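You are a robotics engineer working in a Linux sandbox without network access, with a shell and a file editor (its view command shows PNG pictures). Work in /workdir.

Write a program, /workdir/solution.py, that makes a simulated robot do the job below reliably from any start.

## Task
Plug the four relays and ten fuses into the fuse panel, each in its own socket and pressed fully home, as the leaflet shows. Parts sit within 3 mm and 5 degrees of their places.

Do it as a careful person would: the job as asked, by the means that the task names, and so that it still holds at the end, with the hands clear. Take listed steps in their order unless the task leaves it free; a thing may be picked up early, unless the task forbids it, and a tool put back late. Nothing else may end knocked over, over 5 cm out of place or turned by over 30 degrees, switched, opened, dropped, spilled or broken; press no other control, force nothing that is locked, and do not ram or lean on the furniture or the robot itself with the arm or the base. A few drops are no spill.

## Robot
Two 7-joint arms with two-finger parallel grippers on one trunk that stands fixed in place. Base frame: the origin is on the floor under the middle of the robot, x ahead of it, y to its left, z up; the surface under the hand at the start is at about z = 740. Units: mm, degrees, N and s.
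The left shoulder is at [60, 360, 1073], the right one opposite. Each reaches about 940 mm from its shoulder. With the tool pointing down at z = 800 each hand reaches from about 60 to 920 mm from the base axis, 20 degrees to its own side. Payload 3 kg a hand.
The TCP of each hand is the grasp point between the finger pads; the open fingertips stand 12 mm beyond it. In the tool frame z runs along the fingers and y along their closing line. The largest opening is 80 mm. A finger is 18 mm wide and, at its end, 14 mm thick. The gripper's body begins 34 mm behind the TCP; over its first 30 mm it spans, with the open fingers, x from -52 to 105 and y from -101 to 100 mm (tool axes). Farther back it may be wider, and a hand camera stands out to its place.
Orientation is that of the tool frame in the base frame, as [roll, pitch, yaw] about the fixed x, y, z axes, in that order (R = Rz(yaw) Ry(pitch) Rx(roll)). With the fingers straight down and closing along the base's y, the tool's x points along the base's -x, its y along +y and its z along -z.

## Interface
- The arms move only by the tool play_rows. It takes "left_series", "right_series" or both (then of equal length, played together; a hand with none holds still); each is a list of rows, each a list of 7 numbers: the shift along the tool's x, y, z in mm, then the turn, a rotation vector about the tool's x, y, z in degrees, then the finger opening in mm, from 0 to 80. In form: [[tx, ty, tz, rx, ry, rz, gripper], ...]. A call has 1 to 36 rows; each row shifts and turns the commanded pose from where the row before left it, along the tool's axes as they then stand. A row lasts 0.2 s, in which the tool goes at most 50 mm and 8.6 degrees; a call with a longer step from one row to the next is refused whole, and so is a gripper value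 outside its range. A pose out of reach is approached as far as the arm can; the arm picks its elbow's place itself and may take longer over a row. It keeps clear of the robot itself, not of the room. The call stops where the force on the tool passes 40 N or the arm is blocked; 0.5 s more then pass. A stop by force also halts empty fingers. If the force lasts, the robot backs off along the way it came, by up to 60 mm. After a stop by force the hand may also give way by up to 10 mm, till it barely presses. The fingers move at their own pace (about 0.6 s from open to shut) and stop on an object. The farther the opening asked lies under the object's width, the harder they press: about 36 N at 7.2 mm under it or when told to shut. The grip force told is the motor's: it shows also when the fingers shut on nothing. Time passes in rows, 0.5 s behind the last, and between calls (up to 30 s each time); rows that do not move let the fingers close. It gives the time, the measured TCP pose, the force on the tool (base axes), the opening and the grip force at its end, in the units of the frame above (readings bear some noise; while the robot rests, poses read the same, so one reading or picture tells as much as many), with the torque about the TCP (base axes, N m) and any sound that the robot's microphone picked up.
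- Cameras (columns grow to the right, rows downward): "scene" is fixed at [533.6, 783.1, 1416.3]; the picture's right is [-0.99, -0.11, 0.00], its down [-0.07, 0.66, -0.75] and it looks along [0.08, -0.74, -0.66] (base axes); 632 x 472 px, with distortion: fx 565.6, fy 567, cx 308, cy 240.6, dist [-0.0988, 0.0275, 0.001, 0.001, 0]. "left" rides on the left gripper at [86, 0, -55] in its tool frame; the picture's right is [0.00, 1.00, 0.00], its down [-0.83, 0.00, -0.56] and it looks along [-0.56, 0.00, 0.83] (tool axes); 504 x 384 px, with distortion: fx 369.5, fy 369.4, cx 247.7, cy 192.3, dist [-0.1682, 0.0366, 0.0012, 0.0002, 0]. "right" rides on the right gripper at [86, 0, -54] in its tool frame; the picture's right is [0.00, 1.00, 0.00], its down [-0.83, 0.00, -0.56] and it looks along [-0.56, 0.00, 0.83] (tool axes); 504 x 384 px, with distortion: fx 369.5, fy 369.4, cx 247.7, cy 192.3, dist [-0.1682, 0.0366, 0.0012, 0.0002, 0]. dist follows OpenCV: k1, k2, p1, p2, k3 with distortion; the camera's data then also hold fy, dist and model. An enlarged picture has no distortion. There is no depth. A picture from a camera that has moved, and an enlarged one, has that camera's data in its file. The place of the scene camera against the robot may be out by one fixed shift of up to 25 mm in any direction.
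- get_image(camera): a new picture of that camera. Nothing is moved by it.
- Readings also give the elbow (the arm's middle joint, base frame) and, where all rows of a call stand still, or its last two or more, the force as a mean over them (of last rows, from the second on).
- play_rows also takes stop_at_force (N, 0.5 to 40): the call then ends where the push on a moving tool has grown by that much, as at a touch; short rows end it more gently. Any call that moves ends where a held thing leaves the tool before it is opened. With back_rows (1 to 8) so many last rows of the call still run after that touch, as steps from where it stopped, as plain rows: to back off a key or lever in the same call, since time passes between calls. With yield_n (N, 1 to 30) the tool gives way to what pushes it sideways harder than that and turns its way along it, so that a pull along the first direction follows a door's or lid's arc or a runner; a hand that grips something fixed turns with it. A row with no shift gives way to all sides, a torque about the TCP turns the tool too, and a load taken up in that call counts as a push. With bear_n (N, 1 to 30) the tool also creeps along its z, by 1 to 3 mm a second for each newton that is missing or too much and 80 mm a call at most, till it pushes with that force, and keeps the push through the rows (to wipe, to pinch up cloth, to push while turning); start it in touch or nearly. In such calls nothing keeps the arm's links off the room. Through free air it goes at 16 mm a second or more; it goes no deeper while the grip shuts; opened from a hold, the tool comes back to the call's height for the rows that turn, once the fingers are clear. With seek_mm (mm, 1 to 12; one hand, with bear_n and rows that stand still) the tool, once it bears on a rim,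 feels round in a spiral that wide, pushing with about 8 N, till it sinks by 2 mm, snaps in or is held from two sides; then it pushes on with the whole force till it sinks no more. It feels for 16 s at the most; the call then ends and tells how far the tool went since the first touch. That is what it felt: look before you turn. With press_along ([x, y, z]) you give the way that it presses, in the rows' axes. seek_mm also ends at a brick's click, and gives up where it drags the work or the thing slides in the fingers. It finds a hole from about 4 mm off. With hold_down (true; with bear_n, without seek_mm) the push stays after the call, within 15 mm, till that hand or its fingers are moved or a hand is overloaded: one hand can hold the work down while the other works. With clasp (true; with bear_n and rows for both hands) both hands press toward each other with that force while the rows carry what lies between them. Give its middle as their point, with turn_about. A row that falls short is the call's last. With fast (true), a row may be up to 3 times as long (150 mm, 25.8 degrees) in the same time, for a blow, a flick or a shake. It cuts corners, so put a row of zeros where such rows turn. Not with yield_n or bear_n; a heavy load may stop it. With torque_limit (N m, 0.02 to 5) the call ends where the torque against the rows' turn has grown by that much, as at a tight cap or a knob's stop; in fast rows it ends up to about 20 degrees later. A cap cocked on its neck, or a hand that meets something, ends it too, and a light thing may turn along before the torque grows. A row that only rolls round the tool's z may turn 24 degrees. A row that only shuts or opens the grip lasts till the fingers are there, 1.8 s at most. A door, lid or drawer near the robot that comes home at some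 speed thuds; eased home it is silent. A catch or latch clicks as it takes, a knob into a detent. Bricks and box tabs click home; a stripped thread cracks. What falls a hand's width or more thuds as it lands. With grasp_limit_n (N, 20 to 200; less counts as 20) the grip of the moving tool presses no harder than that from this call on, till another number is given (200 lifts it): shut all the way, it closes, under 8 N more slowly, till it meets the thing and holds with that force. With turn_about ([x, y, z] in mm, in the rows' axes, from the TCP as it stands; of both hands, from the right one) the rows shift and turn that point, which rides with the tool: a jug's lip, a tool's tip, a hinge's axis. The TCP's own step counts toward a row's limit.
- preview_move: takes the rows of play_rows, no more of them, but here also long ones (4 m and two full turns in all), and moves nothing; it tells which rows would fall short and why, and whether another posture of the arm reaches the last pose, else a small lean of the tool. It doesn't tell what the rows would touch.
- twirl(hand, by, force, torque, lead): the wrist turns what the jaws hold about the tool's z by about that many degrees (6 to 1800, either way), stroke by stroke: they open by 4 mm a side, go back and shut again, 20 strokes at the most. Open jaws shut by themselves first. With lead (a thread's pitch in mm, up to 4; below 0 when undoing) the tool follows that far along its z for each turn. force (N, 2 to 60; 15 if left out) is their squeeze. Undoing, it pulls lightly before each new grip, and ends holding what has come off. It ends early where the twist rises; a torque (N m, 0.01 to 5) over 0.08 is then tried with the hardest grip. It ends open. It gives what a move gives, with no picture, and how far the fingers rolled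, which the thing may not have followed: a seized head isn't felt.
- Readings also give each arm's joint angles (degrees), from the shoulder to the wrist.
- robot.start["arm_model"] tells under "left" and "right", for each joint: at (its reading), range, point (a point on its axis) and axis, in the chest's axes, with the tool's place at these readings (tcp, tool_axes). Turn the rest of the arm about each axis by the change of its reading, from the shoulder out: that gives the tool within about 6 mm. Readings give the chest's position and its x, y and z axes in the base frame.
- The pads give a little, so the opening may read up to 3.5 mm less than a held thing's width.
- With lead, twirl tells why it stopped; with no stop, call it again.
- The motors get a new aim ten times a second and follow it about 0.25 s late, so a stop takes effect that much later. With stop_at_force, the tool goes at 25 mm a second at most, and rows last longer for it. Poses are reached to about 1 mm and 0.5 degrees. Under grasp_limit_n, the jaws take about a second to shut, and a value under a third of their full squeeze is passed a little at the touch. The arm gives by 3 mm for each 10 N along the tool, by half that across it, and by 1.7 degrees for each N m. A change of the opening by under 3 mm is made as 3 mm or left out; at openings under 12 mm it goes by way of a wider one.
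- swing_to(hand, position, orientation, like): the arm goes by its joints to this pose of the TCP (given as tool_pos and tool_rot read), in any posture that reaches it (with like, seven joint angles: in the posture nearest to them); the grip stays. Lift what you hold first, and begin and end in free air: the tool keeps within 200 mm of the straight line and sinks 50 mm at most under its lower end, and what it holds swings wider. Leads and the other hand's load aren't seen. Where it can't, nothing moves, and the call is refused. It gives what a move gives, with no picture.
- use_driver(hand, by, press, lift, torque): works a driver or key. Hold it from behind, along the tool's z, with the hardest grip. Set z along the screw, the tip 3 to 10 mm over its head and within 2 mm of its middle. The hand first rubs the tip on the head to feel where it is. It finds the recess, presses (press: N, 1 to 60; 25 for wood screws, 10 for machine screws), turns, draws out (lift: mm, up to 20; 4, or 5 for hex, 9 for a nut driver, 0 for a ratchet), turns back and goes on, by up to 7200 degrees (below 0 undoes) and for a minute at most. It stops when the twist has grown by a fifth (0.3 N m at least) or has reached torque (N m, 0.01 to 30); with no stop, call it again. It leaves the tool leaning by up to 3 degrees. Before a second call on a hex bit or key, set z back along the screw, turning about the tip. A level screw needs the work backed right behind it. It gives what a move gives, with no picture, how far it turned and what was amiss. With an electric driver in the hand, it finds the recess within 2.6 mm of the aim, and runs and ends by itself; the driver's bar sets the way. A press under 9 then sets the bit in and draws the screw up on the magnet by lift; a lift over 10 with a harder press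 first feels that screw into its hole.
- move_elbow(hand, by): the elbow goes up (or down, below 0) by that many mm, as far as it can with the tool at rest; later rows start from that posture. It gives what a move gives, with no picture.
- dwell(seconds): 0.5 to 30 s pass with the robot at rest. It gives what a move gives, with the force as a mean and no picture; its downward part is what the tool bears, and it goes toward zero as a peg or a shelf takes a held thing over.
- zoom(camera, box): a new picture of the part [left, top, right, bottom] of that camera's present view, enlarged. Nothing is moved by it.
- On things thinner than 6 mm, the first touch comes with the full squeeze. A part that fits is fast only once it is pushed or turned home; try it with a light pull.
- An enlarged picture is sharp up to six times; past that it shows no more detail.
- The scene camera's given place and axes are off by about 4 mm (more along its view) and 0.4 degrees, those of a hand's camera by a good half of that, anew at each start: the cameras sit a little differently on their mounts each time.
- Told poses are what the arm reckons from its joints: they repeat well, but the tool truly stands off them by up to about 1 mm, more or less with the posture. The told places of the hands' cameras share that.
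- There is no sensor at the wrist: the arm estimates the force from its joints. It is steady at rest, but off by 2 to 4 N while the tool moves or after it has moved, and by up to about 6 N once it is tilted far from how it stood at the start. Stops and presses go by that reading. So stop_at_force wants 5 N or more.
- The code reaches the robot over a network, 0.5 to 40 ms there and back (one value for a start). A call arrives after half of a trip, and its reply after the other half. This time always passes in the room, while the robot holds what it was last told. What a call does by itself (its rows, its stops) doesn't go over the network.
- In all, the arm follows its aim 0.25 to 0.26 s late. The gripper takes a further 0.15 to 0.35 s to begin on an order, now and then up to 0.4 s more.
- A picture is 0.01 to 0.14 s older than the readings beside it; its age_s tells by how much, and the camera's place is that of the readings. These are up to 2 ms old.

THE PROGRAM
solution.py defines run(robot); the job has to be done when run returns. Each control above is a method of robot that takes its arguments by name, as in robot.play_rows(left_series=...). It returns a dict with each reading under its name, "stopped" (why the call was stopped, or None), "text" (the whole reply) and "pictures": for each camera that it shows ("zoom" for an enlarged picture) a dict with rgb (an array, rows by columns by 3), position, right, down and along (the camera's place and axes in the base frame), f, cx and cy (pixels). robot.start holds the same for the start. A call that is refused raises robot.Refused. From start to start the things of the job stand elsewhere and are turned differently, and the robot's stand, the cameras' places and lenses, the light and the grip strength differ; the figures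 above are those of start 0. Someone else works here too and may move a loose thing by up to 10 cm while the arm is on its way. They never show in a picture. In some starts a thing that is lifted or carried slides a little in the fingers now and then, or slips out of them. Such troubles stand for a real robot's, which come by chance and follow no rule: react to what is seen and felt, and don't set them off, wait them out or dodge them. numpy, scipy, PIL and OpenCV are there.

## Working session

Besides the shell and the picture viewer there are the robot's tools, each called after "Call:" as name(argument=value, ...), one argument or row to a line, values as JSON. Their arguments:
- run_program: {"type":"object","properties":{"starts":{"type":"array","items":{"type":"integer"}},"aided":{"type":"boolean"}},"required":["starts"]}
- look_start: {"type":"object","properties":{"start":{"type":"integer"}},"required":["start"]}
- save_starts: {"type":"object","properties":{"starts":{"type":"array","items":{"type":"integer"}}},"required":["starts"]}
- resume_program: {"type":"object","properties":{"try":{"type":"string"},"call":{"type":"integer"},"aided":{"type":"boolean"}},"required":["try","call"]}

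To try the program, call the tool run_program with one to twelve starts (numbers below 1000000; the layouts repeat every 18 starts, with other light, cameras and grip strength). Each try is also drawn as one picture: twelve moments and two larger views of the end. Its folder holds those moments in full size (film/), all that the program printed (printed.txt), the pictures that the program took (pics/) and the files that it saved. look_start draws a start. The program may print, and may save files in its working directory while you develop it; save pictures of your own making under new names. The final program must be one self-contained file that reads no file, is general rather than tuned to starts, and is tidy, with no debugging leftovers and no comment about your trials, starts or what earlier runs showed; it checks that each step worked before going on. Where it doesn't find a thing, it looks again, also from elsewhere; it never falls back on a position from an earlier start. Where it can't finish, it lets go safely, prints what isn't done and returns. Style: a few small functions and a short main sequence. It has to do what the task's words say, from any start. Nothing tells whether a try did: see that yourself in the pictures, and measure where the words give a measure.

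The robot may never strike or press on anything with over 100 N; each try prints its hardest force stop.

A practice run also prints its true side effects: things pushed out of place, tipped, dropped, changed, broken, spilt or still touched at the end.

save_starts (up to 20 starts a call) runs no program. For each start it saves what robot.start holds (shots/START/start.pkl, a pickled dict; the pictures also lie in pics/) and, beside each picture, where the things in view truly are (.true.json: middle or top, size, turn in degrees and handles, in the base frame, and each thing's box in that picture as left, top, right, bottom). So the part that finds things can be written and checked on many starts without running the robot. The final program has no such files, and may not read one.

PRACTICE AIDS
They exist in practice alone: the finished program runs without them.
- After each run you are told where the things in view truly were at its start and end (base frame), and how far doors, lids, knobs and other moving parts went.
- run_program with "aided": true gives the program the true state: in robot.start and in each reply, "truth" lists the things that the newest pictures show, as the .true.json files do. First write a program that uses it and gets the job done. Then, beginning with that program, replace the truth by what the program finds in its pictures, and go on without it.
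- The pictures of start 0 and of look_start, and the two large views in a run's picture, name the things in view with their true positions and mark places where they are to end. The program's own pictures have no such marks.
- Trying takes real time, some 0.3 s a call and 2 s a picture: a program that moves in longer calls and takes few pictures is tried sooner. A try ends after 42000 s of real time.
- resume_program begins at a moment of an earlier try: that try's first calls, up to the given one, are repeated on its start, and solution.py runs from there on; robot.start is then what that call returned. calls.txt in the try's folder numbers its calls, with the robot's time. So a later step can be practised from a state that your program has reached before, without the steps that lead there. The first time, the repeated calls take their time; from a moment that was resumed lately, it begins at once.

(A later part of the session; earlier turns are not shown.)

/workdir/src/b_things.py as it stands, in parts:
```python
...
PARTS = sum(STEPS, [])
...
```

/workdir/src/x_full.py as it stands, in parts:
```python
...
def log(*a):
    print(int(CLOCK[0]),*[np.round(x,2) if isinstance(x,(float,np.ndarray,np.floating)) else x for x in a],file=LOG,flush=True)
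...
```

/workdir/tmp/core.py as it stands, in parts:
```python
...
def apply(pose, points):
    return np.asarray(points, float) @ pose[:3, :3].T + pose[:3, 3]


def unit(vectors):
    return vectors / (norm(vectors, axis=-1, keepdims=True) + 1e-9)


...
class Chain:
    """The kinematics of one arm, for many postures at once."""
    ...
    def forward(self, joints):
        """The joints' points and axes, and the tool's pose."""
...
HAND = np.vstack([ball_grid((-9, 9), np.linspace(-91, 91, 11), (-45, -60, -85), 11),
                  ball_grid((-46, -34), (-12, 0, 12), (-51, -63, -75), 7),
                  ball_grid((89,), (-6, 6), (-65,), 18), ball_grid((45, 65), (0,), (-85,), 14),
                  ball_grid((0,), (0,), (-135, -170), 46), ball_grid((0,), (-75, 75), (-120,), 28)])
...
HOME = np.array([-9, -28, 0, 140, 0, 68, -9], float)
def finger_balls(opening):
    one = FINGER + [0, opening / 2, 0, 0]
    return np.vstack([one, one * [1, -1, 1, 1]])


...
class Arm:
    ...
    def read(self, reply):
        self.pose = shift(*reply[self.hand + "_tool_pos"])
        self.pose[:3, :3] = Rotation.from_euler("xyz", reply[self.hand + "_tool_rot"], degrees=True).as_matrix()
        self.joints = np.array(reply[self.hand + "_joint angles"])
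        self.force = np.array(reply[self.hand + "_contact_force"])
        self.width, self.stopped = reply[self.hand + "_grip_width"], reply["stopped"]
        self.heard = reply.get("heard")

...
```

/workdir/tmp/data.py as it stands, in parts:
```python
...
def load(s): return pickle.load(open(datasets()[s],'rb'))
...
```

```bash
cd /workdir; grep -E "drag|inspect|TROUBLE|pick|RESULT" runs/030_start2009/log.txt | awk '$1>=780' | cut -c1-240
```

```text
797 RESULT orange maxi fuse True
822 drag green maxi fuse left 80 [830.57  29.22 780.46  -0.   164.62 -20.53] [ 0. 40.  0.] False [ 0.53  0.08 -2.26]
825  dragged [-0.37 40.68 -6.46] [ 0.1 -1.9  1.2] None
836 inspect ['green maxi fuse'] -> green maxi fuse [837.19  95.96 756.47] [-0.98  0.09 -0.17] 0.7 0.43 0.8 -0.61 [ 10.25 -22.2   16.68] 0.0
858 inspect ['green maxi fuse'] -> green maxi fuse [829.68  92.48 747.19] [ 0.12  0.98 -0.16] 1.59 0.92 1.0 -0.57 [-0.75 -0.58  7.39] 0.0
889 drag green maxi fuse left 80 [819.1  142.98 771.54 -23.36 177.44   9.3 ] [ 0. 80.  0.] False [ 0.7  -0.68 -1.54]
894  dragged [ 0.1  80.02 -6.14] [-0.5 -1.1  0.5] None
905 inspect ['green maxi fuse'] -> green maxi fuse [814.04 177.8  763.99] [-0.   -0.04  1.  ] -0.05 0.44 0.0 -0.63 [-15.74   5.3   24.19] 0.0
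926 inspect ['green maxi fuse'] -> green maxi fuse [832.72 131.14 744.64] [ 0.01  1.   -0.08] 1.52 0.92 1.0 -0.62 [-0.38 -1.4   4.85] 0.0
941 inspect ['brown blade fuse'] -> brown blade fuse [ 820.8  -334.11  738.59] [-0.02  1.   -0.01] 0.08 0.36 None -0.53 [ -1.2  -14.93  -1.2 ] 0.0
982 drag green maxi fuse left 80 [ 826.05  182.13  764.8  -174.69  -23.     -7.33] [ 0. 80.  0.] True [ 0.75  0.07 -0.3 ]
987  dragged [-0.15 79.87 -3.2 ] [-0.6 -2.4  0.8] None
994 inspect ['green maxi fuse'] -> green maxi fuse [810.72 183.62 766.81] [0.02 0.18 0.98] 0.01 0.43 0.37 -0.78 [-21.85 -27.38  27.02] 0.0
1014 inspect ['green maxi fuse'] -> green maxi fuse [832.06 158.17 744.33] [ 0.01  1.   -0.08] 1.48 0.95 1.0 -0.61 [-0.94 -1.65  4.54] 0.0
1030 inspect ['brown blade fuse'] -> brown blade fuse [ 824.   -337.01  741.4 ] [ 0.  1. -0.] 0.14 0.46 None -0.58 [ -6.09 -12.46   1.61] 0.26
1072 drag green maxi fuse left 0 [833.06 164.1  761.21 153.13  88.41   8.03] [ 0. 80.  0.] True [ 0.94 -0.5   2.09]
1077  dragged [-0.06 80.2  -0.01] [ 0.8 -0.4  1.2] None
1084 inspect ['green maxi fuse'] -> green maxi fuse [820.74 212.83 764.26] [ 0.14 -0.42  0.89] -0.3 0.14 0.22 -0.23 [-11.26 -25.54  24.46] 0.0
1104 inspect ['green maxi fuse', 'green blade fuse'] -> green maxi fuse [835.85 182.97 745.08] [ 0.  1. -0.] 1.46 0.84 1.0 -0.57 [ 0.4  -1.98  5.28] 0.0
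1141 drag green maxi fuse left 0 [847.27 185.84 762.89 136.54 104.77  14.35] [-69.28  40.     0.  ] True [0.33 0.06 0.81]
1146  dragged [-68.87  40.06  -1.49] [-0.2  1.1  0.6] None
1152 inspect ['green maxi fuse'] -> green maxi fuse [760.44 244.28 750.78] [-0.94  0.04 -0.35] -0.09 0.31 0.0 -0.38 [-6.54 21.26 10.99] 0.0
1173 inspect ['green maxi fuse'] -> green maxi fuse [823.28 204.04 744.82] [ 0.    1.   -0.09] 1.56 0.93 1.0 -0.51 [-0.21 -1.61  5.03] 0.0
1185 inspect ['blue blade fuse'] -> blue blade fuse [717.69 140.45 802.17] [ 0. -0.  1.] 0.47 0.91 None -0.28 [  8.27 -12.29  12.45] 0.48
1197 inspect ['yellow blade fuse'] -> yellow blade fuse [764.32 -14.31 803.17] [ 0.  0. -1.] 1.01 0.66 None 0.17 [ 8.36 -8.86 13.45] 0.52
1197 pick green maxi fuse left lean 0.2 w 28.9 4.5 [822.02 203.22 753.81]
1239 pick green maxi fuse left lean 80.0 w 28.9 4.5 [685.8   -5.75 801.36]
1278 RESULT green maxi fuse True
1278 pick red maxi fuse left lean 0.0 w 28.9 4.5 [546.03 -70.94 752.49]
1306 pick red maxi fuse right lean 80.0 w 28.9 4.5 [685.89  -5.91 801.36]
1347 RESULT red maxi fuse True
1359 pick yellow blade fuse right lean 0.0 w 18.9 4.5 [ 599.27 -244.33  752.49]
1378 pick yellow blade fuse right lean 80.0 w 18.9 4.5 [676.46  -5.88 801.36]
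1416 RESULT yellow blade fuse True
1416 pick red blade fuse right lean 0.0 w 18.9 4.5 [ 771.59 -369.46  752.49]
1441 pick red blade fuse right lean 80.0 w 18.9 4.5 [676.68  -6.01 801.36]
1479 RESULT red blade fuse True
1499 drag green blade fuse right 80 [828.02 -74.85 762.58 179.01  -0.    18.82] [ -0. -80.   0.] False [ 0.78  0.45 -1.08]
1504  dragged [  0.78 -72.15  -1.88] [-0.7  0.1  1.1] stopped in row 22 (right hand): the force on the tool passed its limit at 40 N (the readings are from after the stop); the commanded pose is now the measured one
1515 inspect ['green blade fuse'] -> green blade fuse [823.5  -91.76 746.17] [ 0.  1. -0.] 1.54 0.93 1.0 -0.43 [0.03 8.24 6.38] 0.0
1526 pick green blade fuse right lean 10.0 w 18.9 4.5 [824.48 -91.83 759.8 ]
1531 TROUBLE green blade fuse it is not where it was 
1543 inspect ['green blade fuse'] -> green blade fuse [823.26 -91.6  744.38] [-0.03  0.98 -0.17] 1.46 0.94 1.0 -0.43 [-0.24  0.16  4.59] 0.0
1579 drag green blade fuse right 0 [ 825.61  -97.96  760.43 -161.3    66.81  -16.95] [-77.27 -20.71   0.  ] True [0.99 0.46 2.97]
1584  dragged [-77.41 -20.44   0.67] [ 1.2  0.9 -0.3] None
1596 inspect ['green blade fuse'] -> green blade fuse [741.14 -95.79 751.24] [-0.86  0.18  0.48] -0.19 0.31 0.0 -0.42 [-4.71 16.25 11.45] 0.0
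1621 inspect ['green blade fuse'] -> green blade fuse [823.08 -94.57 743.77] [-0.01  0.96 -0.27] 1.51 1.0 1.0 -0.44 [ 2.23 -2.6   3.97] 0.0
1657 drag green blade fuse right 0 [ 833.3   -94.57  762.05 -120.95  120.95  -12.71] [-10.35 -38.64   0.  ] True [0.2  0.37 0.65]
1660  dragged [ -9.7  -38.83  -1.25] [ 1.4  1.4 -2.3] None
1665 inspect ['green blade fuse'] -> green blade fuse [ 815.85 -132.8   743.9 ] [-0.  1. -0.] 1.62 0.95 1.0 -0.56 [2.47 0.6  4.1 ] 0.0
1665 pick green blade fuse right lean 0.0 w 18.9 4.5 [ 814.36 -132.58  752.49]
1694 pick green blade fuse right lean 80.0 w 18.9 4.5 [676.71  -5.52 801.36]
1731 RESULT green blade fuse True
1731 pick brown blade fuse right lean 0.0 w 18.9 4.5 [ 819.47 -338.74  752.49]
1752 pick brown blade fuse right lean 80.0 w 18.9 4.5 [676.89  -5.69 801.36]
1788 RESULT brown blade fuse True
1805 drag blue blade fuse right 0 [863.49 -98.13 758.81  -0.   160.    -0.  ] [-28.28 -28.28   0.  ] True [0.71 0.63 1.79]
1807  dragged [-27.39 -27.17   1.89] [2.1 1.1 1.8] None
1817 inspect ['blue blade fuse'] -> blue blade fuse [ 832.32 -119.74  743.89] [ 0.  1. -0.] 1.68 0.93 0.98 -0.42 [-0.37 -1.44  4.1 ] 0.0
1817 pick blue blade fuse right lean 10.0 w 18.9 4.5 [ 833.01 -120.43  753.87]
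1840 pick blue blade fuse right lean 80.0 w 18.9 4.5 [676.54  -5.23 801.36]
1875 RESULT blue blade fuse True
1875 pick purple blade fuse right lean 0.0 w 18.9 7.58 [ 822.32 -196.96  752.49]
1901 pick purple blade fuse right lean 80.0 w 18.9 4.5 [676.53  -6.1  801.36]
1938 RESULT purple blade fuse True
```

View /workdir/runs/030_start2009/film.png

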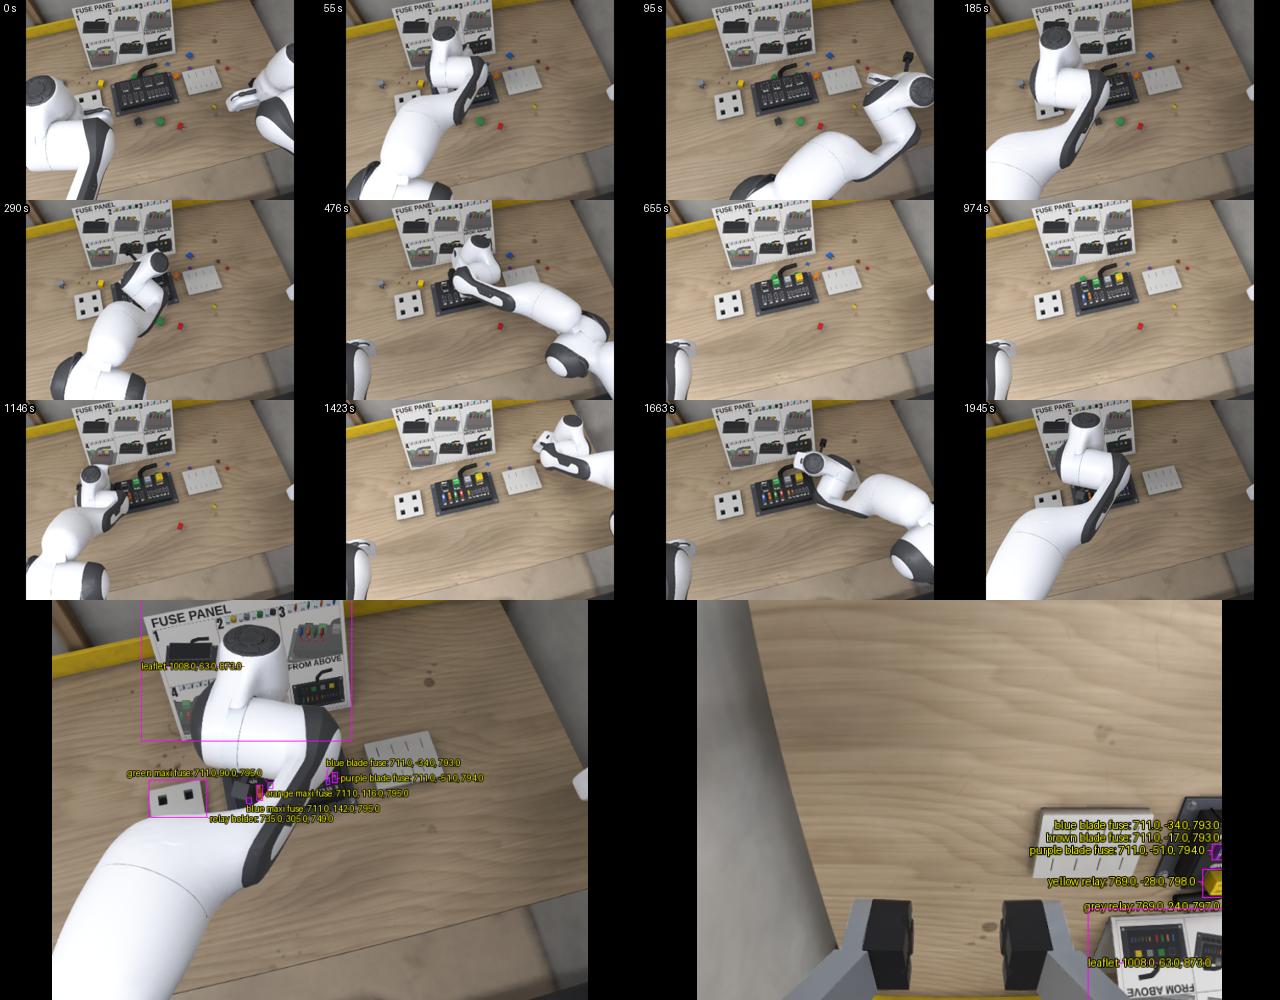

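```bash
cd /workdir; ls runs/023_start120 runs/030_start2000 | head -30; python - <<'E'
import re,glob,numpy as np
pre=[];post=[];nos=[]
for f in glob.glob('runs/0[23][0-9]_*/log.txt'):
    L=[l for l in open(f) if ' bear ' in l or ' push ' in l or ' press ' in l or 'RESULT' in l]
    for i,l in enumerate(L):
        if ' bear ' in l and 'snap' in l and i+1<len(L) and ' push ' in L[i+1]:
            z=lambda s:float(re.search(r'\[(.*?)\]',s).group(1).split()[2])
            if ' bear ' in L[i-1]: pre.append(z(L[i-1])); post.append(z(l))
        if ' push ' in l and ' False ' in l:
            v=re.search(r'\[(.*?)\]',l).group(1).split()
            if float(v[2])<3: nos.append((f[5:18],v[2]))
pre=np.array(pre);post=np.array(post)
print(len(pre),np.percentile(pre,[0,0.5,1,2,5,25,50,95]),np.percentile(post,[0,0.5,1,2,5,25,50,95]))
print(np.sort(pre)[:15]);print(nos)
E
grep -c "limit at 40" runs/0[23][0-9]_*/log.txt | grep -v ":0"
```

```text
runs/023_start120:
calls.txt
film
film.png
log.txt
notes.pkl
pics
printed.txt
solution.py

runs/030_start2000:
calls.txt
film
film.png
log.txt
notes.pkl
pics
printed.txt
solution.py
490 [-1.35   -0.2022  0.1748  0.7012  1.46    2.1075  3.085   4.2055] [-3.55    -3.07105 -2.6076  -2.0904  -0.381    0.0725   0.45     1.39   ]
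[-1.35 -0.55 -0.22 -0.18 -0.11  0.21  0.31  0.53  0.66  0.67  0.71  0.83
  1.16  1.27  1.33]
[('030_start2000', '-1.46'), ('030_start2000', '-1.66'), ('022_start118/', '-3.14'), ('022_start118/', '-2.36'), ('022_start116/', '-2.89'), ('022_start116/', '-2.78'), ('022_start116/', '-2.84'), ('022_start116/', '-2.81'), ('022_start116/', '-3.1'), ('023_start123/', '-2.'), ('023_start123/', '-2.73'), ('023_start123/', '-3.'), ('023_start123/', '-1.74'), ('023_start123/', '-2.59'), ('023_start123/', '-2.91'), ('030_start2014', '-2.39'), ('030_start2014', '-3.35'), ('030_start2014', '-2.15'), ('030_start2014', '-2.65'), ('030_start2014', '-1.8'), ('030_start2014', '-1.94'), ('030_start2001', '-1.51'), ('030_start2001', '-1.59'), ('030_start2001', '-2.89')]
runs/022_start114/log.txt:1
runs/022_start116/log.txt:2
runs/022_start118/log.txt:1
runs/023_start137/log.txt:2
runs/030_start2000/log.txt:1
runs/030_start2009/log.txt:2
runs/030_start2014/log.txt:1
```

```bash
cd /workdir; export OMP_NUM_THREADS=1 OPENBLAS_NUM_THREADS=1; ls shots | wc -l; ls shots/1000 shots/1000/pics; cat > tmp/t50.py <<'E'
import sys,pickle,glob,json,numpy as np
sys.path.insert(0,'/workdir')
exec(''.join(open(f).read() for f in sorted(glob.glob('/workdir/src/[a-w]_*.py'))))
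PAN={}
for s in range(1000,1018):
    for f in glob.glob(f'/workdir/shots/{s}/pics/*.true.json'):
        t=json.load(open(f))
        items=t if isinstance(t,list) else t.get('things',t)
        for it in items:
            if it['name']=='relay holder': PAN[s%18]=np.array(it['middle'])+[0,-255,41]
print(PAN)
for name,J in (('home',HOME),('back',np.array([-9,-45,0,148,0,68,-9.])),('back2',np.array([-9,-55,0,150,0,80,-9.]))):
  res=[]
  for s in range(1000,1100):
    st=pickle.load(open(f'/workdir/shots/{s}/start.pkl','rb'))
    ch=Chain(st,'left'); P,_,T=ch.forward(J[None])
    balls=np.vstack([HAND,finger_balls(80)]); B=np.c_[apply(T[0],balls[:,:3]),balls[:,3]]
    P=P[0]; L=[np.r_[P[3]+t*(P[4]-P[3]),70] for t in np.linspace(0,1,6)]+[np.r_[P[6]-110*T[0,:3,2],60],np.r_[P[6],60]]
    B=np.vstack([B,L])
    if s%18 not in PAN: continue
    eye=np.array(st['pictures']['scene']['position']); n=0
    for p in PARTS:
        q=PAN[s%18]+p.socket[:3,3]+[0,0,10]; u=unit(q-eye); d=B[:,:3]-eye
        n+=(norm(d-np.outer(d@u,u),axis=1)<B[:,3]).any()
    res.append(n)
  print(name,T[0,:3,3].round(),P[3].round(),np.mean(np.array(res)>0),np.mean(res))
E
python tmp/t50.py
```

```text
126
shots/1000:
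pics
start.pkl

shots/1000/pics:
000_left.json
000_left.png
000_left.true.json
000_right.json
000_right.png
000_right.true.json
000_scene.json
000_scene.png
000_scene.true.jsonTraceback (most recent call last):
  File "/workdir/tmp/t50.py", line 10, in <module>
    if it['name']=='relay holder': PAN[s%18]=np.array(it['middle'])+[0,-255,41]
                                                      ~~^^^^^^^^^^
KeyError: 'middle'
```

```bash
cd /workdir; export OMP_NUM_THREADS=1 OPENBLAS_NUM_THREADS=1; head -c 600 shots/1000/pics/000_scene.true.json; echo; grep -o '"name": "relay holder"[^}]*' shots/1000/pics/000_scene.true.json | head -3
```

```text
{"time_s": 0.0, "things": [{"name": "black relay", "centre": [602.0, 49.0, 760.0], "size": [28.0, 28.0, 36.0], "yaw": 179.0, "tilt": 90, "foot_top_z": [746.0, 774.0], "box": [292, 258, 309, 280]}, {"name": "green relay", "centre": [819.0, 100.0, 754.0], "size": [28.0, 28.0, 36.0], "yaw": 95.0, "tilt": 90, "foot_top_z": [740.0, 768.0], "box": [275, 154, 294, 173]}, {"name": "grey relay", "centre": [803.0, 167.0, 754.0], "size": [28.0, 28.0, 36.0], "yaw": 18.0, "tilt": 90, "foot_top_z": [740.0, 768.0]}, {"name": "yellow relay", "centre": [741.0, 363.0, 754.0], "size": [28.0, 28.0, 36.0], "yaw": 
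"name": "relay holder", "centre": [685.0, 255.0, 749.0], "size": [120.0, 120.0, 18.0], "yaw": -90.0, "tilt": 0, "foot_top_z": [740.0, 758.0]
```

```bash
cd /workdir; export OMP_NUM_THREADS=1 OPENBLAS_NUM_THREADS=1; sed -i "s/it\['middle'\]/it['centre']/" tmp/t50.py; python tmp/t50.py | tail -4 | cut -c1-400
```

```text
{10: array([685.,   0., 790.]), 11: array([735.,  50., 790.]), 12: array([585.,  50., 790.]), 13: array([735., -50., 790.]), 14: array([685., 150., 790.]), 15: array([685.,   0., 790.]), 16: array([585.,   0., 790.]), 17: array([685., 150., 790.]), 0: array([685.,   0., 790.]), 1: array([685.,   0., 790.]), 2: array([585., -50., 790.]), 3: array([685.,   0., 790.]), 4: array([685.,  50., 790.]), 5
home [ 454.  423. 1116.] [ -15.  348. 1391.] 0.16 1.47
back [ 402.  414. 1158.] [-103.  334. 1355.] 0.11 0.79
back2 [ 340.  405. 1172.] [-149.  327. 1322.] 0.1 0.92
```

```bash
cd /workdir; cp -r src tmp/src_030; python -m black --version; python -m pyflakes --version; python -m ruff --version; python -m pycodestyle --version; cat src/[a-w]_*.py | grep -v -E '^\s*(log\(|note\(|for view in views: note\()' | awk 'length>120' | wc -l;  cat src/[a-w]_*.py | grep -v -E '^\s*(log\(|note\(|for view in views: note\()' | wc -l; cat tmp/sub.py; head -c 1500 runs/030_start2011/calls.txt; grep -c snap runs/030_start2011/calls.txt
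```

```text
38
1593
def sub(f,*pairs):
    s=open(f).read()
    for a,b in pairs:
        if isinstance(a,tuple):
            i=s.index(a[0]); j=s.index(a[1],i) if a[1] else len(s); s=s[:i]+b+s[j:]
        else:
            assert a in s,(f,a); s=s.replace(a,b)
    open(f,'w').write(s)
1 1.9 s swing_to
2 4.7 s swing_to
3 4.7 s zoom
4 7.9 s swing_to
5 9.2 s play_rows
6 12.4 s play_rows
7 13.8 s play_rows
8 15.1 s swing_to
9 15.1 s zoom
10 17.2 s swing_to
11 17.2 s zoom
12 20.4 s swing_to
13 20.4 s zoom
14 20.5 s zoom
15 28.2 s swing_to
16 28.2 s zoom
17 30.0 s swing_to
18 30.0 s zoom
19 32.2 s swing_to
20 32.2 s zoom
21 33.9 s swing_to
22 34.0 s zoom
23 37.3 s swing_to
24 37.3 s zoom
25 40.6 s swing_to
26 43.7 s swing_to
27 45.0 s play_rows
28 48.1 s play_rows
29 49.0 s play_rows
30 50.4 s swing_to
31 50.4 s zoom
32 52.6 s swing_to
33 52.6 s zoom
34 55.8 s swing_to
35 55.8 s zoom
36 55.9 s zoom
37 64.0 s swing_to
38 64.0 s zoom
39 65.7 s swing_to
40 65.8 s zoom
41 68.0 s swing_to
42 68.0 s zoom
43 70.4 s swing_to
44 70.4 s zoom
45 75.1 s swing_to
46 75.1 s zoom
47 79.4 s swing_to
48 79.4 s zoom
49 81.0 s swing_to
50 81.0 s zoom
51 83.1 s swing_to
52 83.1 s zoom
53 84.8 s swing_to
54 84.8 s zoom
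55 88.8 s swing_to
56 88.8 s zoom
57 92.3 s swing_to
58 94.2 s swing_to
59 94.2 s zoom
60 95.7 s swing_to
61 95.8 s zoom
62 97.9 s swing_to
63 97.9 s zoom
64 99.4 s swing_to
65 99.5 s zoom
66 102.8 s swing_to
67 102.8 s zoom
68 121.5 s swing_to
69 121.5 s zoom
70 124.1 s swing_to
71 124.1 s zoom
72 130.9 s swing_to
73 130.9 s zoom
74 133.8 s swing_to
75 133.8 s zoom
76 152.0 s swing_to
77 152.0 s zoom
78 154.9 s swing_to
79 154.9 s zoom
80 165.4 s swing_to
81 165.4 s zoom
82 168.4 s swing_to
83 168.5 s zoom
84 179.3 s swing_to
85 179.3 s zoom
86 183.9 s swing_to
87 180
python3.13: No module named black
python3.13: No module named pyflakes
python3.13: No module named ruff
python3.13: No module named pycodestyle
```

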